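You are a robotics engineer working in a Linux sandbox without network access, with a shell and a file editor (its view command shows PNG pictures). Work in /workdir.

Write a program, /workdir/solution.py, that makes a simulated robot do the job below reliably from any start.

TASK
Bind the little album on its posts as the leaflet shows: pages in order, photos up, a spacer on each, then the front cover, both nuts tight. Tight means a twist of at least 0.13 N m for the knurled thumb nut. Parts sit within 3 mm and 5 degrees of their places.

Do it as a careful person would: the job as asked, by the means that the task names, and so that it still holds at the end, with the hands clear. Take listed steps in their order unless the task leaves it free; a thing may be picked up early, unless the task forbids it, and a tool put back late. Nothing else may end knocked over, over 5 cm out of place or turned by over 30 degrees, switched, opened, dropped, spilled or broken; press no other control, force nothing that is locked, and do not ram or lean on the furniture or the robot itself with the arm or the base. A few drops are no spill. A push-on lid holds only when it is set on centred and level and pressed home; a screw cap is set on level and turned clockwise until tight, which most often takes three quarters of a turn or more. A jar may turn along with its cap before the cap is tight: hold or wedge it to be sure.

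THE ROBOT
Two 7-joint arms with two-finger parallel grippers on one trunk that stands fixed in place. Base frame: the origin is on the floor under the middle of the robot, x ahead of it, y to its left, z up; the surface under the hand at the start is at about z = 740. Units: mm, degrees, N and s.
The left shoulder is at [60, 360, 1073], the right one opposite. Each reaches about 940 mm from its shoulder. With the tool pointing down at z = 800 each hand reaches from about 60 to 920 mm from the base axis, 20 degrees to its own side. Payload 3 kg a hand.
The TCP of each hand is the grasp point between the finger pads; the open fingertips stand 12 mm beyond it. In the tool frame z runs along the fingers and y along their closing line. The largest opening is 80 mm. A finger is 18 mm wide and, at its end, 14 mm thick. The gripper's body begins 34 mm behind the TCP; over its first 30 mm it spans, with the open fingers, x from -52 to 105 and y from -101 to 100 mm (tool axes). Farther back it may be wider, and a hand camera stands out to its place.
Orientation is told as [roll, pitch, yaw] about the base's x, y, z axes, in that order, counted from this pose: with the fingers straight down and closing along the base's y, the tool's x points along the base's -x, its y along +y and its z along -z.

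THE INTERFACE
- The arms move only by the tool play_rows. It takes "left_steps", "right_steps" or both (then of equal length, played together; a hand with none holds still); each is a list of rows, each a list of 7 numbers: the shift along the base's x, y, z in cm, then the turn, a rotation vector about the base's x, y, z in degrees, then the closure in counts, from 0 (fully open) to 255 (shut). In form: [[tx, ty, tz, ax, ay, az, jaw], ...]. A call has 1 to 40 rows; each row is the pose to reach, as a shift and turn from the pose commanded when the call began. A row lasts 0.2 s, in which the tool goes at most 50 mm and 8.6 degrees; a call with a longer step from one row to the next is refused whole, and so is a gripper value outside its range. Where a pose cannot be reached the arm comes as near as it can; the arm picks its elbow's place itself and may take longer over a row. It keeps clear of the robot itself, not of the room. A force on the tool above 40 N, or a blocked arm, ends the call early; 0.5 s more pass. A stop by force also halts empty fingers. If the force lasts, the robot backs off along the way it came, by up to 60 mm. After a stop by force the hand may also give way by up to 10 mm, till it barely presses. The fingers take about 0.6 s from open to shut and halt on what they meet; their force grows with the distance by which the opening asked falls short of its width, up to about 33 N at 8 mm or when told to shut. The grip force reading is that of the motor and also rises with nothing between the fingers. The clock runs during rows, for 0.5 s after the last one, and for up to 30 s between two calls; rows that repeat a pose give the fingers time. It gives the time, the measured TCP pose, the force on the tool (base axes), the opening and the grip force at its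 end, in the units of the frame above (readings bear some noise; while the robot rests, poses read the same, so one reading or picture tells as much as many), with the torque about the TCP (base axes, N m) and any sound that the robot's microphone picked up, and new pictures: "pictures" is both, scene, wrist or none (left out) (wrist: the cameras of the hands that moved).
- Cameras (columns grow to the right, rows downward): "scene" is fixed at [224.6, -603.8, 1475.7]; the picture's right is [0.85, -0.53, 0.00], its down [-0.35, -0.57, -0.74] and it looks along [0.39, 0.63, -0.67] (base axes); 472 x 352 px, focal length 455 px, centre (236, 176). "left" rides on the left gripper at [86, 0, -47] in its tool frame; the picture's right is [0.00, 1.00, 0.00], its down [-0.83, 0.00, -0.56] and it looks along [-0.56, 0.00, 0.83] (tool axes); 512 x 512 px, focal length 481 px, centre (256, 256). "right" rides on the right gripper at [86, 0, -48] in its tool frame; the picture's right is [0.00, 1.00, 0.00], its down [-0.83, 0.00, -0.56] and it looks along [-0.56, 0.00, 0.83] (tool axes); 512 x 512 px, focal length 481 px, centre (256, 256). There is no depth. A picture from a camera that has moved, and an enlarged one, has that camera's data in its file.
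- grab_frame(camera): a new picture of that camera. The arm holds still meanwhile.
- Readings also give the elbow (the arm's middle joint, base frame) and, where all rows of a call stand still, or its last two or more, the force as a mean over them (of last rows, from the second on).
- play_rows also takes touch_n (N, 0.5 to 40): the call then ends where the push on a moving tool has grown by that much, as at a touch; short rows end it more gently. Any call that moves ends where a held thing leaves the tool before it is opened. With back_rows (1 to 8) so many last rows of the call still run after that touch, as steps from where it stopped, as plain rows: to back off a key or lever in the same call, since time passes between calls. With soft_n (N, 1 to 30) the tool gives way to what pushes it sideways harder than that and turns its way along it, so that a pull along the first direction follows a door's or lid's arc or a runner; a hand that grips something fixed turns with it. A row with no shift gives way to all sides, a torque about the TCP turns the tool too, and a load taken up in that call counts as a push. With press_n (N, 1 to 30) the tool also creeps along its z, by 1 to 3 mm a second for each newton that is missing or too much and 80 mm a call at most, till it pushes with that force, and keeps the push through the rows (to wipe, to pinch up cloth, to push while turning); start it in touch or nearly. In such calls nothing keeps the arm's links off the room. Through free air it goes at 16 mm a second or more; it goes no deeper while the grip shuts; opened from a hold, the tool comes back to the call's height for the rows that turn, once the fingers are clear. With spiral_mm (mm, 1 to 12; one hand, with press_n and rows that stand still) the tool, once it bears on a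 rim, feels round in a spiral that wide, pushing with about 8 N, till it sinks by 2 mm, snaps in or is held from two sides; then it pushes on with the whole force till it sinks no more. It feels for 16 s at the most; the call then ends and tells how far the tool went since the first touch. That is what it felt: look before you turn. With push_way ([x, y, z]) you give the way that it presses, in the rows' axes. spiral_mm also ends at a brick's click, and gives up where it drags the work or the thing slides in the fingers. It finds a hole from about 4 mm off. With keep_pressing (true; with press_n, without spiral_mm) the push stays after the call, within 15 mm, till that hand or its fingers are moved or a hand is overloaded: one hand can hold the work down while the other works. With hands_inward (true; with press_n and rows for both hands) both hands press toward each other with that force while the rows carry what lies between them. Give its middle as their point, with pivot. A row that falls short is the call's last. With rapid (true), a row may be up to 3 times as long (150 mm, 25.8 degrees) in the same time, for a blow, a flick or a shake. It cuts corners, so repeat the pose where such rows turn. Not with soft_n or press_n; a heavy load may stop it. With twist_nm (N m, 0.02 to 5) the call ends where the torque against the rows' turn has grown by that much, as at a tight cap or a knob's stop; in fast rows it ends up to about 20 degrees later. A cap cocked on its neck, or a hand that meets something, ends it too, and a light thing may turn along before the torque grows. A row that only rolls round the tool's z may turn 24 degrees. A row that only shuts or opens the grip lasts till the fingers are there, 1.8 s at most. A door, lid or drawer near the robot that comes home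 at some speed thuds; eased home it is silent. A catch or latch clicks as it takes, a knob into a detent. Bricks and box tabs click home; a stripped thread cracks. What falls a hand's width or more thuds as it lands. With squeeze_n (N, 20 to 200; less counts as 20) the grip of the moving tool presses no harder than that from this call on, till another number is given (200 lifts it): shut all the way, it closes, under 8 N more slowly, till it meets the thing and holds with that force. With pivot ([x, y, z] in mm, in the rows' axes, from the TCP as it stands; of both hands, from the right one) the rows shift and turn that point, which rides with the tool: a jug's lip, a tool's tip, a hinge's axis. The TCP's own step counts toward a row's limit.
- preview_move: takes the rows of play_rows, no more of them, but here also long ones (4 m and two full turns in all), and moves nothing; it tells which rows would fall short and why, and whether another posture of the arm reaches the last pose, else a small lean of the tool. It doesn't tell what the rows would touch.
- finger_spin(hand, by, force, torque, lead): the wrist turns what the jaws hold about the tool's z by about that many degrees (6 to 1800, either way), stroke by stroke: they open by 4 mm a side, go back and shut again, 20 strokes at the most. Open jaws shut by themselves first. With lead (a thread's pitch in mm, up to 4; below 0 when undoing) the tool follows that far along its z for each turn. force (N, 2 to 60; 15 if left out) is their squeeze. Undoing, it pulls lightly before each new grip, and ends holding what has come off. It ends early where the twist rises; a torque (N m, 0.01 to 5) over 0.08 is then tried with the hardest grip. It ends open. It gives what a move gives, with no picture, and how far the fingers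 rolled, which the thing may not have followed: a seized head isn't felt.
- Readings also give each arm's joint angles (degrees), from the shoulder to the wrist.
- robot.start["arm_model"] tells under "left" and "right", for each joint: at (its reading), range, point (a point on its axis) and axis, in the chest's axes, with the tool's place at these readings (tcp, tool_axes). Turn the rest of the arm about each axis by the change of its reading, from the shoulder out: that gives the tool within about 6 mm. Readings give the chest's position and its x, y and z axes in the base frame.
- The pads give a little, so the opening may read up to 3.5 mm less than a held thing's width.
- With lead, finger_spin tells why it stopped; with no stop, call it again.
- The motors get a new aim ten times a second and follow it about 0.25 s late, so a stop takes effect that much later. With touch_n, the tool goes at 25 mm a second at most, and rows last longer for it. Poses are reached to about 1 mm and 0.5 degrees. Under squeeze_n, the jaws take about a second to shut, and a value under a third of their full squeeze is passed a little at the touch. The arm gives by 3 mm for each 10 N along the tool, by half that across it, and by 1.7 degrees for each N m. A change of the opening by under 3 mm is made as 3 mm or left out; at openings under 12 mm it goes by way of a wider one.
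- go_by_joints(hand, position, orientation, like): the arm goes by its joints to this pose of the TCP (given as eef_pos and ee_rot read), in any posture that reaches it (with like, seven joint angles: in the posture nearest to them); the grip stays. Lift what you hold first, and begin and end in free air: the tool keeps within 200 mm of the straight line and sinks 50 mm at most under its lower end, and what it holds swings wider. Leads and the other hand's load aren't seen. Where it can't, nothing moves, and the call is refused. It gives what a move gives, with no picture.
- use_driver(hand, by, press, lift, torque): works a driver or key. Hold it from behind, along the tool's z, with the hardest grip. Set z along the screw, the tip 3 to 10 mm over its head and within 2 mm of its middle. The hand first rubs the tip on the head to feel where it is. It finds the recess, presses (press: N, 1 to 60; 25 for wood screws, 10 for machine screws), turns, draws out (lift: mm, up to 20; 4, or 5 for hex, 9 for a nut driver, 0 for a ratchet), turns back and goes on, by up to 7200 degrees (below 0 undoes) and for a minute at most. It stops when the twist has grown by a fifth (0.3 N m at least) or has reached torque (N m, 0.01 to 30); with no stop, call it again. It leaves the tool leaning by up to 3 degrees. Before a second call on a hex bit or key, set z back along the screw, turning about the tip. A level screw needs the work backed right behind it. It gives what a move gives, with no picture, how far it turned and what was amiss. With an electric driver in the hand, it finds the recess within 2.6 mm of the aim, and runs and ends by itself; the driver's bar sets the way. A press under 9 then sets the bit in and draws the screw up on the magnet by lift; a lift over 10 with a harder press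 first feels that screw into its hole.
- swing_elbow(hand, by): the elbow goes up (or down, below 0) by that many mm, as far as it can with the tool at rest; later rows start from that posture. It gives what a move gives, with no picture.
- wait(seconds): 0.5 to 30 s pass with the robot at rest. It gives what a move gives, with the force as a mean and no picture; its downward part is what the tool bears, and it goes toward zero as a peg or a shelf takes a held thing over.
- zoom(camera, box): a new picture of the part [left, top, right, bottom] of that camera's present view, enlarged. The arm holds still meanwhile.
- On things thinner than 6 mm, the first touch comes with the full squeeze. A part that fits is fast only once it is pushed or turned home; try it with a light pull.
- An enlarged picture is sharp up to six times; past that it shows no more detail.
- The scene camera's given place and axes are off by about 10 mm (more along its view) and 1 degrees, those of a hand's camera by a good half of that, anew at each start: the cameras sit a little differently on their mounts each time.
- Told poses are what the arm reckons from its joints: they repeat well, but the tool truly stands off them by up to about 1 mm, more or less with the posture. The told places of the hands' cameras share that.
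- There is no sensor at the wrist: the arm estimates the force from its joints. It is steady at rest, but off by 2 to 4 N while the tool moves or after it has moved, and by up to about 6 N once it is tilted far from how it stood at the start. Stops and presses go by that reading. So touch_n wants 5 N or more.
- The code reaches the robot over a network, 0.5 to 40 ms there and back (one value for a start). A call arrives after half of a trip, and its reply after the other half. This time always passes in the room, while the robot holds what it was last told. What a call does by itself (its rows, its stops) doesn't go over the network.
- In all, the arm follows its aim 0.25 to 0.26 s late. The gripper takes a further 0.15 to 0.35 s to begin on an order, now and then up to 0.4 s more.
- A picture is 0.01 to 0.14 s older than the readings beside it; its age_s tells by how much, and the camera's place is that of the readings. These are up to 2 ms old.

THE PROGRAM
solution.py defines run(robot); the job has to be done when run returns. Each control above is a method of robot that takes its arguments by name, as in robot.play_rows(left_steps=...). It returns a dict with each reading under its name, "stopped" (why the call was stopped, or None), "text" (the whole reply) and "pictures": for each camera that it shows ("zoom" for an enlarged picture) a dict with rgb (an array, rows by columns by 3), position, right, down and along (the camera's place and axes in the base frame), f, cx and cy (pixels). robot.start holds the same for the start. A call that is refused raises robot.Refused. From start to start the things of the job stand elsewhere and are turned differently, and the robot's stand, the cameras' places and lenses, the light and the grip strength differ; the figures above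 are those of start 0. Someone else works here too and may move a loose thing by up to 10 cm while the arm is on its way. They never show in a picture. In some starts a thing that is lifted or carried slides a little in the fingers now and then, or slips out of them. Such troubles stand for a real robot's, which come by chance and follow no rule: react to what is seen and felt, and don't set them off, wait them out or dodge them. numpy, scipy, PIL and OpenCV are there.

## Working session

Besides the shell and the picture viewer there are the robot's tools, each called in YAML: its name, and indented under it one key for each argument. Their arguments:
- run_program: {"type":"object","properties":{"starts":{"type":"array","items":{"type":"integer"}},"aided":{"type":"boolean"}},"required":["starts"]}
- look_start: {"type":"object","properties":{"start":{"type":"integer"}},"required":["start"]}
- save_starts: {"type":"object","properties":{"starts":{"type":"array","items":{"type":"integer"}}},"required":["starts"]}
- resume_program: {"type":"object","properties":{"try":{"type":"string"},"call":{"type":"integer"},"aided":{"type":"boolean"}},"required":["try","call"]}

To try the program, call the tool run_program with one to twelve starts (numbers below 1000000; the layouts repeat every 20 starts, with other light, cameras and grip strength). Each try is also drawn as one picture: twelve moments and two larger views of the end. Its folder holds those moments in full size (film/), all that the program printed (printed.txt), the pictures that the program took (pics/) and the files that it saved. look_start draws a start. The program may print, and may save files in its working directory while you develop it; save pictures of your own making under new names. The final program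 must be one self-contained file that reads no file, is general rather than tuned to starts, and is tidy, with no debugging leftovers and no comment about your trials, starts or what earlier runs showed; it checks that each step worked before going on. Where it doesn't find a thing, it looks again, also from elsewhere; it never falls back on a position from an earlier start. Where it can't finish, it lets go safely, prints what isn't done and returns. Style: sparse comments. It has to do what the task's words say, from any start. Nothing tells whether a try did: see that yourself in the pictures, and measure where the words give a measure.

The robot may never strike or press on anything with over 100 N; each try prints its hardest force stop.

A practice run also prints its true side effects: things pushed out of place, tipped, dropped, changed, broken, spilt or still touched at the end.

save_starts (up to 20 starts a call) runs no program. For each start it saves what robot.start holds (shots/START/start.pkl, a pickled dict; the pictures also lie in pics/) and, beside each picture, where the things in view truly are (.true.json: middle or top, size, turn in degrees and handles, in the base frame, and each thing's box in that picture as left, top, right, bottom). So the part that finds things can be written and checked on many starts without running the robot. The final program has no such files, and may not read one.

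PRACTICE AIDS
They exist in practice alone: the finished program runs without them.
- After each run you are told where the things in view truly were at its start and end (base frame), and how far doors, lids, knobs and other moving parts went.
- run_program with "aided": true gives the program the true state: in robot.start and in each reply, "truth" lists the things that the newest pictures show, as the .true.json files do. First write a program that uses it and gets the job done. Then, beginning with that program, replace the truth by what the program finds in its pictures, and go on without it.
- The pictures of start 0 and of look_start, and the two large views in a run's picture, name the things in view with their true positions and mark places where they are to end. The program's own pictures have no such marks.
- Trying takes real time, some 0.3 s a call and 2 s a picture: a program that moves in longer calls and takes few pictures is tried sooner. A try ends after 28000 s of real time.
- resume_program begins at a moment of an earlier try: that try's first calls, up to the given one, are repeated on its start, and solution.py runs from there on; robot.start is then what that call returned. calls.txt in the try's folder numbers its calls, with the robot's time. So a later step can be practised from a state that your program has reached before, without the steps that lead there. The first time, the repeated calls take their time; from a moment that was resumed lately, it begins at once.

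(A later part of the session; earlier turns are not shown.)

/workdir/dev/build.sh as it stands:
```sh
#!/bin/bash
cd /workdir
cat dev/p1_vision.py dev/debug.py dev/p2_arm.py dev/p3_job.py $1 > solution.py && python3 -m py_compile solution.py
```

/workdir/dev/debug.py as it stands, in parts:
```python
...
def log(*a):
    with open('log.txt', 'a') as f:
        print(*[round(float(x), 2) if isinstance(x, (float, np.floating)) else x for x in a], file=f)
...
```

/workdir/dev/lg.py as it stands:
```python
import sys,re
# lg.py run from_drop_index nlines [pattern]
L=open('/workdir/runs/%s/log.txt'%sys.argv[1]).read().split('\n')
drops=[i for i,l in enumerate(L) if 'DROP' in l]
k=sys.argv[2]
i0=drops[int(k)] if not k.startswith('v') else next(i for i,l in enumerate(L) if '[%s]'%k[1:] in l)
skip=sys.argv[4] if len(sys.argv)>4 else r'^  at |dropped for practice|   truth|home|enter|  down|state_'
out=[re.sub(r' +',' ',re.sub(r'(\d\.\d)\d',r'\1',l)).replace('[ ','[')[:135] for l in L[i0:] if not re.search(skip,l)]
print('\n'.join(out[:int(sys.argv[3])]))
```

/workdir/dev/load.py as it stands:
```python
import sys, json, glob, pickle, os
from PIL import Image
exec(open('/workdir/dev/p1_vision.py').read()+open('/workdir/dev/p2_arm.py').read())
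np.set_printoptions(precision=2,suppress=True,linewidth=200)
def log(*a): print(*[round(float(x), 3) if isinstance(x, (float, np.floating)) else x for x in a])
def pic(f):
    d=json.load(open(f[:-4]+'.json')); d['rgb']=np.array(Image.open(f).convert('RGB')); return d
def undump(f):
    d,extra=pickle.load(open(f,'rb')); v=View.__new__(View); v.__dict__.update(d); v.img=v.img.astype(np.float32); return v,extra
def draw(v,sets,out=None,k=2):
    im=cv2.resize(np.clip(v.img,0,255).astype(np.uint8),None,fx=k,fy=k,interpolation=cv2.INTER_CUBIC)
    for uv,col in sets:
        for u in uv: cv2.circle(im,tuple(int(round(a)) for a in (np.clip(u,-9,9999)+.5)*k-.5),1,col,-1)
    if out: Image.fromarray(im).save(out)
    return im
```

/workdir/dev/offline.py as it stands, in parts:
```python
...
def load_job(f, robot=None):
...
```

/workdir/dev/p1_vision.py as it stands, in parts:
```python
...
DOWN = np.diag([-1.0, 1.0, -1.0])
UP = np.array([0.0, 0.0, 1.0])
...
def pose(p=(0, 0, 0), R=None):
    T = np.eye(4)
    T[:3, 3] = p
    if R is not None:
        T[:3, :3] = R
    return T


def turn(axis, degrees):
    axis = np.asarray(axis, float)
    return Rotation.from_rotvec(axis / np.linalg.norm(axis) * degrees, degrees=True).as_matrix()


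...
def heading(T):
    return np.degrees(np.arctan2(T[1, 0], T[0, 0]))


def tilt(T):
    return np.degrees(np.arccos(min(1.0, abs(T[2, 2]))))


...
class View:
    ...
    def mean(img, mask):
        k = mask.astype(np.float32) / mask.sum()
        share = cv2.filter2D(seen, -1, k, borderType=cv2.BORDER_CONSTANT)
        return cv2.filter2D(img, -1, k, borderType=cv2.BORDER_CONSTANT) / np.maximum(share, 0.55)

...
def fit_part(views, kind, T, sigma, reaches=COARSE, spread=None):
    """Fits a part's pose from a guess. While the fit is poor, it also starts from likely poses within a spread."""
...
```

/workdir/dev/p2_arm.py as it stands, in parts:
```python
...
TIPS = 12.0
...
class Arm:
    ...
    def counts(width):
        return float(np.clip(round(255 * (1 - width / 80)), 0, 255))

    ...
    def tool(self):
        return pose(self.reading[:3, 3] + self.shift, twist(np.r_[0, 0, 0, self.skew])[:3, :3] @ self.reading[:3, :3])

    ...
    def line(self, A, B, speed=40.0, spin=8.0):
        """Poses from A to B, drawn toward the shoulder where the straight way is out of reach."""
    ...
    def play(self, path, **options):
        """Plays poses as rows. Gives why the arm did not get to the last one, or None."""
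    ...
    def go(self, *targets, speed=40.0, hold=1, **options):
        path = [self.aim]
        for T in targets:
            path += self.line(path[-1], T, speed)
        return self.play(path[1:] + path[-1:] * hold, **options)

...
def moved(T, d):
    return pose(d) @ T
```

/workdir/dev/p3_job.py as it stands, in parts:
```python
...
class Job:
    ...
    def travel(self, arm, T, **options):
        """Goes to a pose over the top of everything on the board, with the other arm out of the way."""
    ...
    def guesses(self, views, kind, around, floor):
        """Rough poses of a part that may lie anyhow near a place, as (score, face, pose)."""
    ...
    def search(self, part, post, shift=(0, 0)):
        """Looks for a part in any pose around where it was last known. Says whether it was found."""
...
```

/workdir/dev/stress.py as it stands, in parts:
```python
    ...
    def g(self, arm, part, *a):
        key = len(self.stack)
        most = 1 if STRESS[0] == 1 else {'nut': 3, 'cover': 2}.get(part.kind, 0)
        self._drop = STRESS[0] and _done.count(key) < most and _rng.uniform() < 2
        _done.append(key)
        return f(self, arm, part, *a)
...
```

```bash
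cd /workdir; cat dev/offline.py dev/shove_test.py; for r in 1005 1008 1014; do echo == $r; grep -E 'album (left|right)' runs/024_start$r/log.txt | head -2 | cut -c1-80; n=$(grep -c DROP runs/024_start$r/log.txt); python3 dev/lg.py 024_start$r $((n-1)) 40 '^  at |dropped for practice|state_|truth|true|None 25|shoved' | cut -c1-100 | head -24; done
```

```text
exec(open('/workdir/dev/load.py').read()+open('/workdir/dev/p3_job.py').read())
import time
def dump(*a,**k): pass
def truth(j): pass
def load_job(f, robot=None):
    d=pickle.load(open(f,'rb'))
    job=Job.__new__(Job); job.robot=robot
    def mk(c,x):
        o=c.__new__(c); o.__dict__.update(x); return o
    job.__dict__.update({k:v for k,v in d.items() if k[0]!='_'})
    job.parts=[mk(Part,x) for x in d['_parts']]; job.rests=[mk(Part,x) for x in d['_rests']]
    job.arms=[mk(Arm,x) for x in d['_arms']]; job.active=job.arms[d['_active']]
    job.target=job.parts[d['_target']] if d['_target'] is not None else None
    return job
exec(open('/workdir/dev/search_test.py').read().split('seen=set()')[0])
want=[a.split(':') for a in sys.argv[1:]]
ims=[]
for R,st,fs,tr in cases(sorted({w[0] for w in want})):
    if [R,fs[0][-14:-10]] not in want: continue
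    job=load_job(st); job.chance=np.random.default_rng(0); views=[undump(f)[0] for f in fs]; spot=undump(fs[0])[1]['spot']
    for a in job.arms: a.reply={'t':0}
    part=job.target; part.T=level(part.T); part.T[:3,3]=spot
    job.look_round=lambda *a:(job.active,views)
    job.search(part,None)
    t=time.time(); c=job.choose([part],None); t1=time.time()
    opts=sorted(((g,arm.hand,p) for arm in job.arms for g,p in job.pushes(arm,part)),key=lambda o:-o[0])
    print(R[-9:],fs[0][-14:-10],part.kind,part.T[:3,3],round(tilt(part.T)),'plan',c[1] and (c[1].hand,c[2][:3,3],c[2][:3,2],c[3] is not None),len(opts),round(t1-t),round(time.time()-t1))
    v=views[0]; im=draw(v,[(v.px(shape_of(part)[::3]),(0,255,0))],k=1).copy(); done=[]
    for g,h,p in opts:
        key=tuple(apply(p[0],TIPS*UP)[:2].round())
        if key in done: continue
        done.append(key)
        tips=np.array([apply(X,TIPS*UP) for X in p])
        print('    ',round(g),h,tips[0],tips[-1],round(tilt(p[0])))
        uv=v.px(tips).astype(int); col=(255,0,0) if len(done)==1 else (255,255,0)
        cv2.polylines(im,[uv],False,col,2); cv2.circle(im,tuple(int(a) for a in uv[0]),4,col,-1)
        if len(done)==4: break
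    ims.append(im)
while len(ims)%4: ims.append(0*ims[0])
Image.fromarray(np.vstack([np.hstack(ims[i:i+4]) for i in range(0,len(ims),4)])).save('/tmp/m.png')
== 1005
[10][11][12]album right [735.94 -70.23 766.38] -90.23 0.65 0.0
[13][14]album left [735.65 -69.14 765.95] -89.6 0.72 7.0
DROP spacer 20 29 [755.9 -132.7 834.6]
[66][67][68] found spacer [789.4 -162.6 754.9] 58.6 2.0 1.8
spacer None 25 t 443.8
shove spacer right 20.3 56 [742.6 -239.5 767.3] [758.2 -213.8 767.3] 0.0
[69][70][71] found spacer [801.9 -142.2 754.6] 58.6 2.6 1.8
spacer None 25 t 478.0
shove spacer right 13.9 26 [811.2 -184.7 770.6] [794.1 -174.3 770.3] 30.0
[72][73][74] found spacer [796.1 -138.3 754.8] 51.7 1.4 1.7
spacer None 25 t 517.6
shove spacer right 20.0 37 [740.4 -209.0 767.3] [749.7 -197.2 767.3] 0.0
[75][76][77] found spacer [801.5 -131.7 755.0] 51.7 2.3 1.7
spacer None 25 t 549.0
shove spacer right -46.4 21 [742.9 -206.4 770.3] [755.2 -190.7 770.3] 30.0
[78][79][80] found spacer [809.8 -121.3 754.8 ] -128.4 2.5 1.6
spacer None 25 t 584.8
shove spacer right -16.3 14 [795.3 -187.9 770.3] [783.5 -178.5 770.3] 30.0
[81][82][83] found spacer [820.4 -131.5 754.7] -143.8 2.3 1.4
spacer None 25 t 625.6
shove spacer right -82.3 11 [743.7 -187.6 770.3] [755.9 -178.8 770.3] 30.0
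[84][85][86] found spacer [826.9 -126.8 754.8] -144.0 2.0 1.5
spacer None 25 t 662.3
shove spacer right -32.8 5 [792.3 -186.3 769.4] [783.5 -174.2 769.4] 15.0
[87][88][89] found spacer [826.5 -125.7 754.4] -143.9 2.0 1.4
spacer None 25 t 698.8
== 1008
[10][11][12]album right [734.9  -71.42 765.68] -89.81 0.64 0.0
[13][14]album left [735.49 -69.62 765.84] -90.7 0.73 4.0
DROP spacer 24 32 [752.8 -3.2 837.6]
[189][190][191] found spacer [803.0 10.3 755.1] 116.1 0.1 1.7
spacer None 25 t 1242.5
shove spacer left -1.7 70 [755.6 93.4 770.0] [764.4 75.4 770.6] 13.4
[192][193][194] found spacer [803.8 10.4 754.2] 116.0 5.7 1.5
spacer None 25 t 1274.0
shove spacer left 7.8 66 [816.9 51.9 769.8] [798.9 43.1 769.8] 30.0
[195][196][197] found spacer [795.6 5.7 754.1] -58.4 0.2 1.7
spacer None 25 t 1307.8
shove spacer right 6.4 23 [736.1 40.9 771.7] [757.4 54.0 771.7] 31.4
[198][199][200] found spacer [797.4 4.6 753.8] 122.0 3.8 1.8
spacer None 25 t 1349.4
shove spacer right 5.7 27 [737.6 39.3 771.7] [754.5 49.9 771.7] 31.5
[201][202][203] found spacer [798.1 4.7 753.6] -58.0 3.3 1.8
spacer None 25 t 1385.2
shove spacer left 14.8 26 [757.0 91.0 767.3] [765.0 78.3 767.3] 0.0
[204][205][206] found spacer [802.8 -2.3 754.5] -59.1 0.9 1.7
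spacer None 25 t 1426.5
shove spacer left 3.1 24 [754.1 78.9 769.7] [761.8 66.1 769.7] 30.0
[207][208][209] found spacer [802.6 -2.4 754.8] -59.1 0.8 1.7
spacer None 25 t 1462.5
shove spacer right -0.4 25 [743.4 33.3 771.9] [756.3 41.0 771.9] 31.7
[210][211][212] found spacer [802.6 -4.3 753.9] 121.6 4.2 1.7
spacer None 25 t 1504.7
== 1014
[10][11][12]album left [734.87  29.99 766.09] -90.44 0.72 0.0
[13][14]album right [735.1   29.09 765.95] -89.92 0.69 0.0
DROP spacer 20 29 [754.9 -33.8 833.6]
[160][161][162] found spacer [786.5 -57.5 761.7] 72.4 54.4 1.7
spacer None 25 t 1115.2
shove spacer right 173.4 49 [792.5 -125.4 781.8] [754.4 -113.3 766.9] 0.0
[163][164][165] found spacer [781.0 -56.4 754.7] 67.3 2.3 1.7
spacer None 25 t 1144.7
shove spacer right 4.1 31 [731.5 -133.2 766.9] [745.0 -100.9 766.9] 0.0
[166][167][168] found spacer [793. -30.5 754.8] 66.7 1.4 1.7
spacer None 25 t 1176.0
shove spacer right 19.8 26 [742.7 -106.9 766.9] [752.6 -83.9 766.9] 0.0
[169][170][171] found spacer [800.7 -15.0 754.3] 66.1 1.5 1.7
spacer None 25 t 1208.0
shove spacer right -13.0 6 [758.8 -103.1 773.3] [764.8 -89.4 773.0] 21.9
[172][173][174] found spacer [800.8 -15.1 754.4] 66.1 1.5 1.7
spacer None 25 t 1241.0
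shove spacer right 10.8 6 [757.0 -102.3 772.4] [763.1 -88.6 772.8] 21.9
[175][176][177] found spacer [800.8 -15.3 754.2 ] 66.1 1.1 1.7
spacer None 25 t 1274.4
shove spacer right -12.2 6 [759.0 -103.3 773.2] [765.0 -89.6 772.9] 21.9
[178][179][180] found spacer [800.6 -15.2 754.6 ] 66.1 2.1 1.7
spacer None 25 t 1308.6
shove spacer right 20.3 6 [756.8 -102.4 772.5] [762.9 -88.7 772.8] 21.9
[181][182][183] found spacer [800.7 -15.3 754.3] 66.1 1.7 1.7
spacer None 25 t 1342.5
```

```bash
cd /workdir; for d in runs/0*; do if grep -qE 'left the tool|not in the fingers|slid in' $d/log.txt 2>/dev/null; then echo == $d; grep -E -B6 -A3 'TROUBLE.*(left the tool|slid in)' $d/log.txt | grep -E 'TROUBLE|  at |loc |truth' | sed -E 's/ +/ /g; s/the commanded.*//; s/stopped in row.*held thing//' | cut -c1-110 | awk '/loc /{l=$0;next} /TROUBLE/{print l} {print}' | head -12; fi; done | head -120
```

```text
== runs/017_start21
 truth back cover [785.0, -170.0, 792.0] -90.0 0
[99] loc nut [ 666.77 -122.38 754.52] -0.0 0.0 0.66
TROUBLE the right arm stopped:  left the tool; 
 at [ 758.62 -120.24 834.46] 0.0 551.7  left the tool; 
[101] truth knurled thumb nut [717.0, -92.0, 759.0] 36.0 180
 truth knurled thumb nut [680.0, -205.0, 759.0] -90.0 0
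== runs/017_start26
[75] loc teal [ 634.93 -230.21 764.33] -90.25 0.2 0.99
TROUBLE the right arm stopped:  left the tool; 
 at [ 700.23 -153.75 804.31] 30.4 472.9  left the tool; 
[77] truth teal album page [687.0, -125.0, 763.0] -90.0 5
== runs/021_start25
 truth knurled thumb nut [755.0, -20.0, 814.0] -37.0 0
[101] loc nut [754.94 -19.67 809.3 ] 0.0 0.0 0.92
TROUBLE the right arm stopped:  left the tool; 
 at [755.06 -80.05 840.53] 0.0 1735.4  left the tool; 
[103] truth knurled thumb nut [826.0, -28.0, 801.0] -21.0 24
== runs/021_start26
[70] loc spacer [805.48 360.04 764.01] 0.21 0.25 0.93
TROUBLE the left arm stopped:  left the tool; 
 at [797.24 141.5 816.16] 0.0 441.2  left the tool; 
[72] truth spacer strip [804.0, -19.0, 795.0] -90.0 0
 truth spacer strip [808.0, 152.0, 756.0] -48.0 0
== runs/023_start1013
[111] loc spacer [ 661.84 -141.26 753.9 ] 59.2 0.24 0.99
TROUBLE the right arm stopped:  left the tool; 
 at [ 633.86 -187.63 780.49] 0.0 741.6  left the tool; 
[113] truth spacer strip [619.0, 23.0, 786.0] -77.0 180
 truth spacer strip [655.0, -21.0, 782.0] -90.0 0
== runs/023_start1017
== runs/024_start1008
== runs/024_start1013
== runs/024_start1014
[101] loc green underside [761.07 210.53 762.51] 90.73 15.31 1.0
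TROUBLE the left arm stopped:  left the tool; 
 at [760.76 154.24 777.43] 0.4 742.2  left the tool; 
[103] truth green album page [748.0, 212.0, 757.0] -95.0 180
== runs/024_start1016
[32] loc red [ 509.07 -123.27 754.17] -93.76 0.26 0.99
TROUBLE the right arm stopped:  left the tool; 
 at [ 545.2 -335.51 791.69] 0.0 337.1  left the tool; 
[34] truth red album page [537.0, -250.0, 767.0] -91.0 0
 truth red twine [662.0, 412.0, 745.0] None None
[135] loc spacer [ 606.32 -394.8 763.83] -0.14 0.19 0.98
TROUBLE the spacer slid in the fingers
 at [605.64 -69.02 814.61] 16.9 979.5 None
[139] truth spacer strip [605.0, 255.0, 766.0] 0.0 0
 truth spacer strip [605.0, 310.0, 766.0] 0.0 0
== runs/024_start1017
[86] loc green [722.16 87.91 794.53] -88.02 25.99 0.99
TROUBLE the left arm stopped:  left the tool; 
 at [721.83 90.11 858.08] 17.8 559.9  left the tool; 
[88] truth green album page [719.0, 81.0, 793.0] -95.0 30
== runs/024_start1019
== runs/024_start2000
[16] loc red [ 645.45 -180.75 764.44] -89.9 0.15 0.94
TROUBLE the right arm stopped:  left the tool; 
 at [ 658.49 -112.36 816.22] 40.6 153.3  left the tool; 
[18] truth red album page [651.0, -149.0, 767.0] -90.0 0
[244] loc cover underside [ 715.73 -113.05 760.87] 21.74 4.35 0.98
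TROUBLE the right arm stopped:  left the tool; 
 at [ 673.74 -127.94 781.79] 39.0 1787.4  left the tool; 
[246] truth front cover [716.0, -113.0, 762.0] -158.0 176
== runs/024_start2006
[120] loc cover underside [ 712.49 -102.02 760.51] 94.17 12.19 0.55
TROUBLE the front cover slid in the fingers
 at [ 715.43 -148.25 767.06] 56.3 854.3 None
[122] truth front cover [713.0, -98.0, 762.0] -86.0 168
[166] loc nut [784.81 23.52 807.41] 0.0 0.0 0.92
TROUBLE the left arm stopped:  left the tool; 
 at [783.08 23.38 837.84] 0.0 1114.6  left the tool; 
[168] truth knurled thumb nut [785.0, 24.0, 813.0] -81.0 1
 truth knurled thumb nut [680.0, -55.0, 759.0] -90.0 0
== runs/024_start2011
[58] loc spacer [755.13 306.07 764.28] 0.16 0.18 0.98
TROUBLE the spacer slid in the fingers
 at [755.56 -19.25 814.53] 16.7 389.5 None
[62] truth spacer strip [755.0, -20.0, 813.0] -90.0 0
 truth spacer strip [755.0, 360.0, 766.0] 0.0 0
```

```bash
cd /workdir; cat > dev/drops.py <<'EOF'
import re,sys,glob,numpy as np
rows=[]
for d in sorted(sum([glob.glob('runs/%s_*'%a) for a in sys.argv[1:]],[])):
    L=[re.sub(r'^(\[\d+\])+','',l) for l in open(d+'/log.txt').read().split('\n')]
    A=next(np.array(re.search(r'\[(.*?)\]',l)[1].split(),float) for l in L if l.startswith('album'))
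    idx=[i for i,l in enumerate(L) if l.startswith('DROP')]+[len(L)]
    for a,b in zip(idx,idx[1:]):
        seg=L[a:b]; kind=seg[0].split()[1]; p=np.array(re.search(r'\[(.*?)\]',seg[0])[1].split(),float)
        t=next((l for l in seg if l.startswith('   true')),None)
        m=t and re.search(r'\[(.*?)\] (\S+) (\S+)',t)
        q=np.array(m[1].split(','),float)-[A[0],A[1],754] if m else np.full(3,np.nan)
        sh=sum(l.startswith('shove') for l in seg); tr=sum(l.startswith('TROUBLE') for l in seg)-1
        fail=any(l.startswith('FAIL') for l in seg)
        rows.append((kind if kind in('spacer','nut','cover') else 'page',d[-4:],int(A[0]),(p-[A[0],A[1],754]).round().astype(int).tolist(),q.round().tolist(),m and m[2],m and m[3],sh,tr,'FAIL'*fail))
for k in ('page','spacer','cover','nut'):
    R=[r for r in rows if r[0]==k]; easy=[r for r in R if r[7]==0 and r[8]==0 and not r[9]]
    print(k,len(R),'easy',len(easy))
    for r in R:
        if r not in easy: print('  ',*r[1:])
EOF
python3 dev/drops.py 024
```

```text
page 35 easy 20
   1004 735 [-84, 117, 52] [-94.0, 129.0, 12.0] -90.0 17 1 0 
   1004 735 [51, 215, 67] [47.0, 168.0, 14.0] -87.0 21 1 0 
   1004 735 [-115, -163, 40] [-123.0, -172.0, 12.0] -90.0 17 1 0 
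   1008 734 [-2, -7, 80] [-5.0, -20.0, 39.0] -90.0 46 1 1 
   1008 734 [-60, 84, 59] [-67.0, 97.0, 16.0] -88.0 14 0 1 
   1008 734 [-36, -51, 68] [-41.0, -60.0, 24.0] -90.0 47 1 0 
   1013 635 [32, 95, 82] [31.0, 110.0, 43.0] -88.0 30 0 1 
   1014 734 [10, 32, 79] [36.0, 202.0, 9.0] -89.0 161 7 1 
   1016 585 [-2, -8, 81] [-6.0, -21.0, 39.0] -90.0 45 3 1 
   1016 585 [-45, 61, 65] [-62.0, 72.0, 17.0] -84.0 23 1 0 
   1016 585 [-53, 72, 62] [-63.0, 83.0, 16.0] -89.0 13 2 1 
   1016 585 [-44, -62, 66] [-55.0, -74.0, 19.0] -90.0 35 108 9 FAIL
   1017 684 [32, 94, 82] [33.0, 107.0, 43.0] -87.0 30 0 2 
   1019 585 [-52, 73, 61] [-63.0, 83.0, 16.0] -89.0 13 1 2 
   1019 585 [-44, -62, 66] [-55.0, -73.0, 16.0] -88.0 27 87 7 
spacer 34 easy 27
   1005 735 [20, -62, 81] [52.0, -93.0, 2.0] 59.0 0 108 9 FAIL
   1008 734 [18, 68, 84] [68.0, 82.0, 2.0] -63.0 180 108 9 FAIL
   1013 635 [21, -144, 57] [16.0, -152.0, 8.0] 42.0 126 15 4 
   1014 734 [20, -64, 80] [50.0, -86.0, 8.0] 72.0 53 34 9 FAIL
   1016 585 [20, -266, 43] [19.0, -281.0, 13.0] 24.0 9 0 1 
   1017 684 [21, 117, 68] [22.0, 130.0, 2.0] -60.0 0 26 2 
   1019 585 [20, -130, 59] [23.0, -148.0, 2.0] 53.0 0 1 1 
cover 12 easy 7
   1004 735 [27, -82, 82] [34.0, -93.0, 41.0] -96.0 32 8 9 FAIL
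   1019 585 [0, -1, 82] [-2.0, -8.0, 59.0] -90.0 17 3 2 
   2000 685 [35, -86, 83] [45.0, -89.0, 23.0] -102.0 50 7 8 FAIL
   2003 585 [11, -33, 81] [-10.0, -51.0, 57.0] -77.0 18 1 1 
   2006 784 [50, -181, 79] [54.0, -162.0, 11.0] -90.0 7 3 4 
nut 14 easy 8
   1013 635 [1, -46, 89] [-106.0, -16.0, 5.0] 179.0 0 0 9 FAIL
   1019 585 [-43, -42, 81] [-54.0, -42.0, 5.0] -84.0 0 0 1 
   2003 585 [-24, 48, 80] [-46.0, 48.0, 5.0] -126.0 180 1 9 FAIL
   2006 784 [3, 47, 91] [1.0, 44.0, 59.0] -92.0 1 0 1 
   2006 784 [-33, -44, 81] [-44.0, -43.0, 5.0] -76.0 0 23 1 
   2011 735 [-22, 48, 80] [-42.0, 40.0, 8.0] -113.0 90 16 9 FAIL
```

```bash
cd /workdir; cat dev/search_test.py dev/show.py dev/load.py; python3 dev/lg.py 024_start2003 0 40 '^  at |dropped for practice|state_|truth|home|enter|  down' | cut -c1-130
```

```text
exec(open('/workdir/dev/offline.py').read())
import re
def cases(dirs):
    for R in dirs:
        L=open(R+'/log.txt').read().split('TROUBLE')[1:]
        for blk in L:
            st=re.search(r'state_([\d.]+)\n\[(\d+)\]\[(\d+)\]\[(\d+)\]',blk)
            if not st: continue
            fs=[glob.glob(R+'/v%03d_round.pkl'%int(st.group(i))) for i in (2,3,4)]
            if not all(fs): continue
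            tr=[(np.array(eval(m[0])),m[1],m[2]) for m in re.findall(r'truth [a-z ]+ (\[.*?\]) (\S+) (\S+)',blk)]
            yield R,R+'/state_%s.pkl'%st.group(1),[f[0] for f in fs],tr
_log=log
def log(*a): pass
seen=set()
for R,st,fs,tr in cases(sys.argv[1:]):
    key=(R,str(tr))
    if key in seen: continue
    seen.add(key)
    job=load_job(st); views=[undump(f)[0] for f in fs]; spot=undump(fs[0])[1]['spot']
    part=job.target; part.T=level(part.T); part.T[:3,3]=spot
    job.look_round=lambda *a:(job.active,views)
    t=time.time(); ok=job.search(part,None if part.kind!='nut' else (-50,50)['nut' in job.stack])
    c=apply(part.T,[0,0,thickness_of(part.kind)/2])
    near=min(tr,key=lambda q:np.linalg.norm(q[0]-c)) if tr else None
    print(R[-9:],fs[0][-14:-10],ok,part.kind,c.round(),round(heading(part.T)),round(tilt(part.T)),'roll',round(np.degrees(np.arcsin(part.T[2,1]))),'|',near and (near[0]-c).round(),near and near[1:],round(time.time()-t),flush=True)
exec(open('/workdir/dev/load.py').read())
# usage: show.py cols file.pkl ... ; overlays the expected pose (green) and refit edges (red)
cols=int(sys.argv[1]); ims=[]
for f in sys.argv[2:]:
    v,ex=undump(f); name=os.path.basename(f)[:-4]; kind=name.split('_')[-1]
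    sets=[]
    T=ex.get('T'); T=v.tool@ex['H'] if 'H' in ex else T
    if 'nutpost' in name: kind='nut'
    if T is not None and kind in TINT:
        T2,fit=fit_part([v],kind,T,(6,3,3,1,6,2))
        e=part_edges(v,kind,T2,.7)
        sets=[(e.uv,(255,255,0))]
        if kind!='nut': sets.append((v.px(apply(T,outline(kind)[0])),(0,255,0)))
        print(name,'grey',v.grey,untwist(inv(T)@T2),round(fit,2))
    im=draw(v,sets,k=1).copy(); cv2.putText(im,f.split('/')[-2][4:]+' '+name,(4,14),0,.5,(255,255,0)); ims.append(im)
while len(ims)%cols: ims.append(0*ims[0])
Image.fromarray(np.vstack([np.hstack(ims[i:i+cols]) for i in range(0,len(ims),cols)])).save('/tmp/m.png')
import sys, json, glob, pickle, os
from PIL import Image
exec(open('/workdir/dev/p1_vision.py').read()+open('/workdir/dev/p2_arm.py').read())
np.set_printoptions(precision=2,suppress=True,linewidth=200)
def log(*a): print(*[round(float(x), 3) if isinstance(x, (float, np.floating)) else x for x in a])
def pic(f):
    d=json.load(open(f[:-4]+'.json')); d['rgb']=np.array(Image.open(f).convert('RGB')); return d
def undump(f):
    d,extra=pickle.load(open(f,'rb')); v=View.__new__(View); v.__dict__.update(d); v.img=v.img.astype(np.float32); return v,extra
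def draw(v,sets,out=None,k=2):
    im=cv2.resize(np.clip(v.img,0,255).astype(np.uint8),None,fx=k,fy=k,interpolation=cv2.INTER_CUBIC)
    for uv,col in sets:
        for u in uv: cv2.circle(im,tuple(int(round(a)) for a in (np.clip(u,-9,9999)+.5)*k-.5),1,col,-1)
    if out: Image.fromarray(im).save(out)
    return im
DROP cover 3 22 [645.3 -248.9 791. ]
[83][84][85] found cover [648.7 -262.1 765.0] -89.5 0.4 1.8
 true front cover [649.0, -262.0, 766.0] -90.0 0
cover right 0.9 [0. 0. 4.] [0. 0. -1.] t 510.7
[86] loc cover [649.3 -261.7 765.1] -89.6 0.6 1.0
[87] loc cover [648.9 -261.1 765.3] -89.7 1.1 0.8
[88] held [0.1 -0.1 0.3 0.7 0.0 -0.0] 0.8 56.8
DROP cover 13 20 [596.6 -102. 835.3]
[90][91][92] found cover [575.7 -120.1 810.0] -76.6 17.9 1.7
 true front cover [575.0, -120.0, 811.0] -77.0 18
cover None 25 t 558.0
shove cover right 1305.4 1929 [623.3 -110.0 831.3] [516.3 -135.4 831.3] 30.0
 shoved [516.0 -135.0 831.5] None
[93][94][95] true front cover [571.0, -121.0, 806.0] -77.0 1
TROUBLE the front cover is not where it was moved to
[97][98][99] found cover underside [571.9 -120. 804.0] -76.7 0.4 1.4
 true front cover [571.0, -121.0, 806.0] -77.0 1
[100][101][102]parts [('cover underside', 572, -120, 804), ('nut', 468, -26, 754), ('nut', 478, -104, 754)]
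cover underside right 1.5 [45. 0. 4.] [0. 0. -1.] t 661.5
[103] loc cover underside [571.5 -120.7 805.1] -76.8 0.5 0.9
[104] loc cover underside [571.8 -121.1 805.6] -76.8 0.6 1.0
[105] held [0.0 0.3 -0.1 0.4 0.3 -0.0] 1.0 57.1
[106] held [-0.0 0. 0. -0.1 0.1 0.0] 1.0 57.1
 handover 57.4 [-2. 4.5 1.5] [1.3 -2.1 -1.7] [0.3 0.1 0.9 -0.3 -0.2 0.1 ] : 57.1
right_grip_force: 26.3
right_joint angles: [-105.1, -21.6, 126.1, 139.6, 118.7, 93.4, -58.2]
right_elbow: [166.9, -221.0, 1348.9]
left joints allow a turn about the tool's z of: [140.0, -180.0]
chest position: [-0.1, 0.0, 1073.0]
chest axes: [[1.0, 0.0, 0.0], [0.0, 1.0, 0.0], [0.0, 0.0, 1.0]]
[107] held [1.6 -0.2 2.2 -0.6 -0.2 0.1] 0.9 57.4
cover left 2.8 [0.2 0. 3.9] [-0.1 0. -0.9] t 710.9
[108] loc cover [434.9 140.0 764.6 ] 90.0 0.6 0.9
[109] loc cover [435.0 140.0 764.8] 89.9 0.3 0.9
[110] held [0.0 0.4 -0.0 0.1 -0.0 0.0] 0.9 57.1
[111] held [-0.0 -0.1 -0.1 0.3 0.2 0.0] 0.9 57.1
[112] held [0. 0.0 0.0 -0.1 0.0 -0.0] 0.9 56.8
[113] seat [-0.4 0.1 0.2 0.7 0.0 0.2] 0.9
nut right 0.6 [0. 0. 14.] [0. 0. -1.] t 747.4
[114] loc nut [470.2 -24.0 753.7] 0.0 0.0 0.9
```

```bash
cd /workdir; R=runs/024_start2003; Q=runs/024_start2000; python3 dev/show.py 4 $R/v093_round.pkl $R/v094_round.pkl $R/v098_round.pkl $R/v112_held_cover.pkl $Q/v093_round.pkl $Q/v094_round.pkl $Q/v095_round.pkl $Q/v091_held_cover.pkl
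```

```text
v112_held_cover grey [-0.03  0.07] [ 0.    0.06  0.02 -0.21  0.08 -0.01] 0.93
v091_held_cover grey [ 0.09 -0.  ] [-0.4  -0.69  0.76  0.24  0.07 -0.4 ] 0.72
```

View /tmp/m.png

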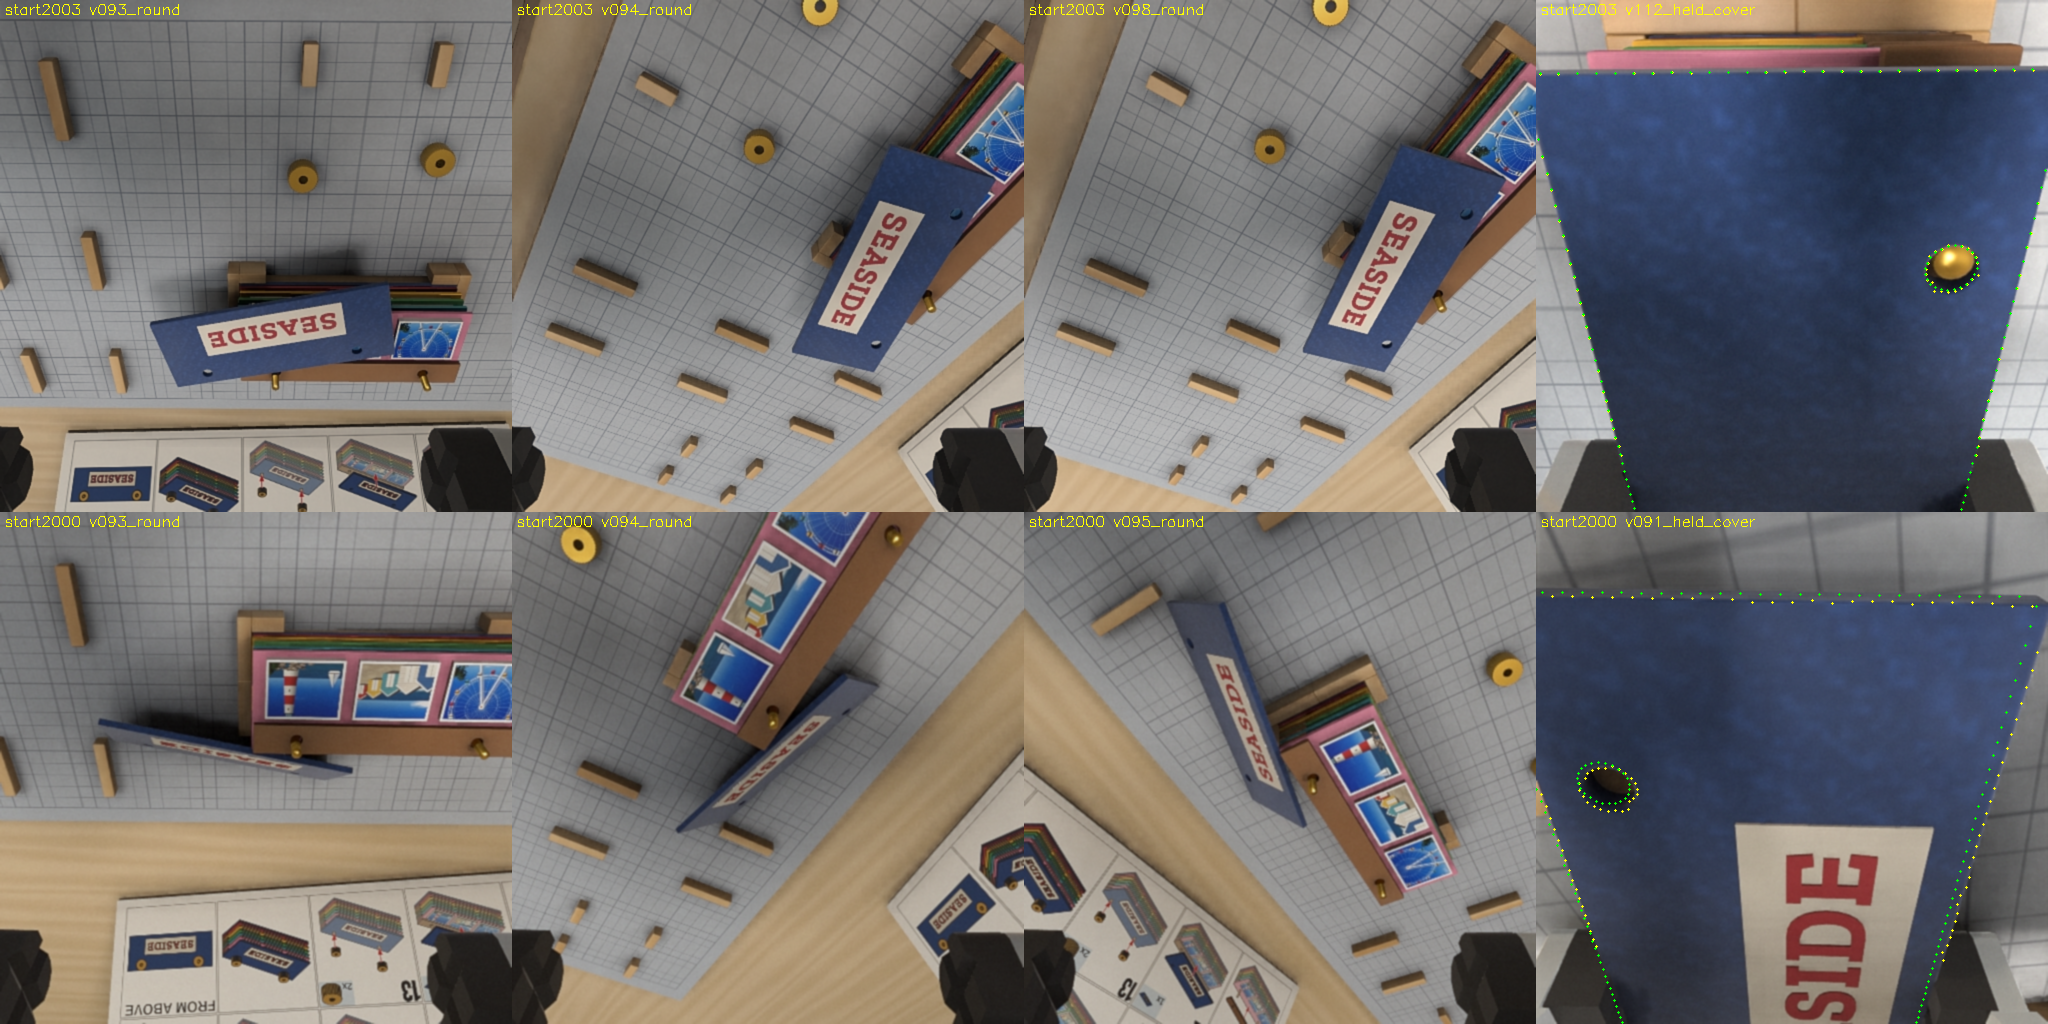

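```bash
cd /workdir; cat > dev/s1.py <<'EOF'
exec(open('/workdir/dev/offline.py').read())
R,n,kind=sys.argv[1],int(sys.argv[2]),sys.argv[3]
R='/workdir/runs/'+R
fs=[glob.glob(R+'/v%03d_round.pkl'%(n+i))[0] for i in range(3)]
job=load_job(sorted(glob.glob(R+'/state*'),key=lambda f:abs(float(f.split('_')[-1][:-4])-float(sys.argv[4])))[0])
views=[undump(f)[0] for f in fs]; spot=undump(fs[0])[1]['spot']
t=time.time()
G=sorted(job.guesses(views,kind,pose(spot,job.target.T[:3,:3]),754),key=lambda g:-g[0])
print(time.time()-t,len(G),spot)
for s,f,T in G[:14]:
    X,fit=fit_part(views,f,T,(8,)*6)
    print(round(s,2),f,T[:3,3],round(heading(T)),round(tilt(T)),'->',X[:3,3],round(heading(X)),round(tilt(X)),round(fit,2))
EOF
python3 dev/s1.py 024_start2003 93 cover 600; python3 dev/s1.py 024_start2003 97 cover 600; python3 dev/s1.py 024_start2000 93 cover 520
```

```text
14.143182516098022 51 [ 500.83 -137.92  810.04]
0.53 cover underside [ 544.57 -127.34  804.85] -76 62 -> [ 544.02 -126.52  805.93] -78 62 0.4
0.53 cover underside [ 544.57 -127.34  804.85] 104 62 -> [ 543.89 -125.99  805.97] 102 62 0.37
0.52 cover underside [ 544.3  -126.21  805.22] -77 64 -> [ 543.9  -125.96  805.9 ] -78 62 0.38
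0.52 cover underside [ 544.3  -126.21  805.22] 103 64 -> [ 543.81 -125.77  806.05] 102 62 0.38
0.5 cover underside [ 542.82 -127.25  809.09] -75 65 -> [ 543.98 -126.51  806.01] -78 62 0.38
0.5 cover underside [ 542.82 -127.25  809.09] 105 65 -> [ 543.85 -125.97  806.01] 102 62 0.38
0.43 cover underside [ 605.58 -119.4   787.13] 88 25 -> [ 599.67 -116.96  791.49] 101 29 0.31
0.43 cover underside [ 605.58 -119.4   787.13] -92 25 -> [ 599.54 -116.66  791.53] -79 29 0.33
0.42 cover underside [ 607.37 -117.89  784.68] 92 25 -> [ 599.5  -116.49  791.55] 101 29 0.31
0.42 cover underside [ 607.37 -117.89  784.68] -88 25 -> [ 599.5  -116.44  791.53] -78 29 0.33
0.41 cover underside [ 605.98 -123.51  785.57] 90 26 -> [ 599.81 -117.51  791.48] 101 29 0.31
0.41 cover underside [ 605.98 -123.51  785.57] -90 26 -> [ 599.64 -116.98  791.5 ] -78 29 0.33
0.4 cover underside [591.5  -53.57 770.72] 9 49 -> [593.23 -52.29 766.87] 10 49 0.08
0.4 cover underside [591.5  -53.57 770.72] -171 49 -> [596.09 -51.89 765.32] -171 49 0.08
14.377257823944092 51 [ 500.83 -137.92  810.04]
0.62 cover underside [ 571.57 -119.73  803.01] 106 5 -> [ 571.92 -120.03  804.08] 103 0 0.71
0.62 cover underside [ 571.57 -119.73  803.01] -74 5 -> [ 571.9  -120.01  804.1 ] -77 0 0.87
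0.6 cover underside [ 572.19 -119.58  801.39] 104 2 -> [ 571.92 -120.03  804.08] 103 0 0.7
0.6 cover underside [ 572.19 -119.58  801.39] -76 2 -> [ 571.91 -120.    804.09] -77 0 0.87
0.6 cover underside [ 574.04 -120.13  800.68] 107 2 -> [ 571.93 -120.03  804.07] 103 0 0.71
0.6 cover underside [ 574.04 -120.13  800.68] -73 2 -> [ 571.9  -120.01  804.1 ] -77 0 0.87
0.52 cover underside [ 543.7  -128.47  806.44] -75 62 -> [ 543.55 -126.81  806.45] -77 62 0.38
0.52 cover underside [ 543.7  -128.47  806.44] 105 62 -> [ 543.42 -127.09  806.7 ] 103 62 0.37
0.52 cover underside [ 541.75 -124.04  808.16] -76 63 -> [ 543.67 -126.76  806.28] -77 62 0.37
0.52 cover underside [ 541.75 -124.04  808.16] 104 63 -> [ 543.46 -127.11  806.66] 103 62 0.38
0.51 cover underside [ 544.73 -128.    805.54] -77 61 -> [ 544.04 -127.18  805.86] -78 62 0.37
0.51 cover underside [ 544.73 -128.    805.54] 103 61 -> [ 543.93 -126.58  805.82] 102 62 0.34
0.44 cover underside [ 605.73 -119.52  786.46] 90 26 -> [ 599.11 -116.38  791.66] 101 29 0.32
0.44 cover underside [ 605.73 -119.52  786.46] -90 26 -> [ 599.26 -116.55  791.5 ] -78 29 0.33
14.90612268447876 45 [715.27 -44.6  754.29]
0.45 cover [620.19  83.11 794.83] -2 19 -> [618.75  87.95 790.75] -2 16 0.32
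0.44 cover [621.32  79.16 784.64] 3 26 -> [621.05  83.25 777.69] 0 29 0.31
0.44 cover [620.    74.86 789.65] 3 37 -> [619.46  83.21 784.82] -2 35 0.32
0.35 cover underside [708.39 -56.97 801.79] 78 65 -> [710.6  -56.43 796.33] 75 64 0.31
0.35 cover underside [708.39 -56.97 801.79] -102 65 -> [710.64 -56.27 796.51] -105 64 0.32
0.34 cover underside [709.06 -59.36 799.27] 76 65 -> [710.92 -56.89 795.37] 75 64 0.32
0.34 cover underside [709.06 -59.36 799.27] -104 65 -> [711.55 -56.68 794.19] -104 64 0.31
0.33 cover underside [709.11 -60.34 797.89] 79 63 -> [710.99 -56.97 795.15] 75 64 0.32
0.33 cover underside [709.11 -60.34 797.89] -101 63 -> [711.84 -56.62 793.56] -104 64 0.31
0.3 cover underside [653.57 130.94 801.14] 115 66 -> [659.15 131.35 797.86] 109 65 0.26
0.3 cover underside [653.57 130.94 801.14] -65 66 -> [658.76 130.16 794.2 ] -69 65 0.23
0.3 cover underside [649.7  120.29 782.38] 122 71 -> [648.52 121.07 784.34] 122 69 0.2
0.3 cover underside [649.7  120.29 782.38] -58 71 -> [646.56 120.53 786.64] -57 69 0.21
0.3 cover underside [660.79 134.11 799.26] 107 39 -> [664.05 133.   797.64] 102 41 0.17
```

```bash
cd /workdir; n=$(grep -c DROP runs/024_start1016/log.txt); python3 dev/lg.py 024_start1016 $((n-1)) 26 '^  at |dropped for practice|state_|truth|true|None 25' | cut -c1-110; n=$(grep -c DROP runs/024_start2011/log.txt); python3 dev/lg.py 024_start2011 $((n-1)) 22 '^  at |dropped for practice|state_|truth|true|None 25' | cut -c1-110;  python3 -c "import cv2; print(cv2.__version__)"; nproc
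```

```text
DROP teal 14 24 [541.5 -130.4 819.7]
[151][152][153] found teal [533.3 -142.1 770.1] -89.9 34.7 1.4
teal None 25 t 1049.9
shove teal right 384.7 395 [538.8 -47.1 781.4] [538.9 -157.1 781.3] 15.0
 shoved [538.5 -79.1 782.3] stopped in row 10 (right hand): the force on the tool changed by as much as was 
[154][155][156] found teal [529.6 -166.1 763.5 ] -90.7 19.0 1.7
teal None 25 t 1093.1
shove teal left 405.8 442 [530.8 -71.1 767.1] [529.4 -176.1 767.1] 0.0
 shoved [530.1 -78.7 766.7] stopped in row 4 (left hand): the force on the tool changed by as much as was as
[157][158][159] found teal [529.5 -166.2 763.0] -90.6 19.0 1.7
teal None 25 t 1133.5
shove teal right 393.9 421 [530.6 -71.2 767.1] [529.4 -176.2 767.1] 0.0
 shoved [530.0 -79.2 767.2] stopped in row 5 (right hand): the force on the tool changed by as much as was a
[160][161][162] found teal [529.4 -166.1 762.3] -90.4 17.2 1.7
teal None 25 t 1161.5
shove teal left 399.9 430 [530.2 -71.1 767.1] [529.3 -171.1 767.1] 0.0
 shoved [530.4 -79.4 767.4] stopped in row 5 (left hand): the force on the tool changed by as much as was as
[163][164][165] found teal [529.2 -166.2 762.5] -90.4 17.7 1.7
teal None 25 t 1200.5
shove teal left 395.2 404 [530.0 -71.2 767.1] [529.1 -181.2 767.1] 0.0
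 shoved [530.5 -79.4 766.8] stopped in row 5 (left hand): the force on the tool changed by as much as was as
[166][167][168] found teal [528.9 -166.2 762.5] -90.3 17.9 1.7
teal None 25 t 1240.1
shove teal right 380.8 386 [529.5 -71.2 767.1] [528.9 -171.2 767.1] 0.0
 shoved [530.1 -78.8 766.5] stopped in row 5 (right hand): the force on the tool changed by as much as was a
[169][170][171] found teal [528.6 -166.2 762.6] -90.2 17.5 1.7
DROP nut 9 17 [713.3 28.6 834.2]
[118][119][120] found nut [698.9 19.4 762.9] -43.4 89.4 1.4
nut None 25 t 736.9
TROUBLE the nut is out of reach
[122][123][124] found nut [689.3 23.8 762.1] -38.2 87.8 1.5
nut None 25 t 755.2
shove nut right -87.1 1 [662.8 24.3 780.3] [674.6 15.0 780.3] 30.0
 shoved [674.0 15.5 780.6] None
[125][126][127] found nut [688.8 23.5 760.8] -21.5 88.4 1.6
nut None 25 t 791.4
shove nut left -37.8 6 [669.3 31.2 780.7] [683.2 25.7 780.7] 30.0
 shoved [682.9 25.8 780.8] None
[128][129][130] found nut [689.1 23.4 762.7 ] -22.5 88.2 1.5
nut None 25 t 830.6
shove nut left -50.2 6 [665.3 15.9 773.0] [679.2 10.2 773.0] 15.0
 shoved [678.9 10.6 773.1] None
[131][132][133] found nut [705.2 18.2 763.2] -15.5 89.0 1.5
nut None 25 t 866.8
TROUBLE the nut is out of reach
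[135][136][137] found nut [705.3 18.0 763.1 ] -18.9 89.0 1.5
[138][139][140]parts [('nut', 705, 18, 763), ('nut', 630, -53, 753)]
nut None 25 t 900.9
4.12.0
2
```

```bash
cd /workdir; cat > dev/x2.py <<'EOF'


def run(robot):
    job = Job(robot)
    arm = job.arms[0]
    def true(name):
        r = robot.grab_frame(camera='scene')
        return [(q['centre'], q.get('yaw'), q.get('tilt')) for q in r['truth'] if name in q['name']]
    def drag(p, way, lean, yaw=0, press=6):
        R = turn(UP, yaw) @ turn([0, 1, 0], lean) @ DOWN
        tips = np.array([(u, v, TIPS) for u in (-9, 9) for v in (-14, 14)]) @ R.T
        low = tips[tips[:, 2] < tips[:, 2].min() + 2].mean(0)
        X = pose(np.array(p, float) - low, R)
        arm.jaw = arm.counts(0)
        job.travel(arm, moved(X, 30 * UP))
        s = arm.go(moved(X, -5 * UP), speed=2, touch_n=5)
        print('touch', s and s[:50], arm.tool[:3, 3] - X[:3, 3], arm.force)
        s = arm.play([arm.aim] * 3 + arm.line(arm.aim, moved(arm.aim, way), 4), press_n=press, push_way=[0, 0, -1])
        print('drag', s and s[:50], arm.tool[:3, 3] - X[:3, 3], arm.force, arm.reply['text'][:300])
        arm.go(moved(arm.aim, 40 * UP), speed=10)
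        print('after', arm.tool[:3, 3] - arm.aim[:3, 3])
        arm.aim = arm.tool
    nuts = true('nut'); print(nuts)
    c = min(nuts, key=lambda q: q[0][1])[0]
    drag(np.array(c) + [0, 0, 6], [0, -40, 0], 0); nuts = true('nut'); print(nuts)
    c = min(nuts, key=lambda q: q[0][1])[0]
    drag(np.array(c) + [0, 0, 6], [-40, 0, 0], 30, 180); nuts = true('nut'); print(nuts)
    sp = true('spacer'); print(sp)
    c = min(sp, key=lambda q: q[0][0])[0]
    drag(np.array(c) + [0, 0, 2], [0, 60, 0], 0); sp = true('spacer'); print(sp)
    c = min(sp, key=lambda q: q[0][0])[0]
    drag(np.array(c) + [0, 0, 2], [-30, 0, 0], 15); sp = true('spacer'); print(sp)
    c = min(sp, key=lambda q: q[0][0])[0]
    drag(np.array(c) + [0, -50, 2], [0, -50, 0], 30, 90); sp = true('spacer'); print(sp)
    pg = true('teal'); print(pg)
    drag(np.array(pg[0][0]) + [0, 0, 4], [0, 50, 0], 0); pg = true('teal'); print(pg)
    drag(np.array(pg[0][0]) + [0, 0, 4], [0, 40, 0], 0); pg = true('teal'); print(pg)
    pg = true('front cover'); print(pg)
    drag(np.array(pg[0][0]) + [0, 0, 2], [-45, 0, 0], 0); pg = true('front cover'); print(pg)
EOF
dev/build.sh dev/x2.py
```

```text
(no output)
```

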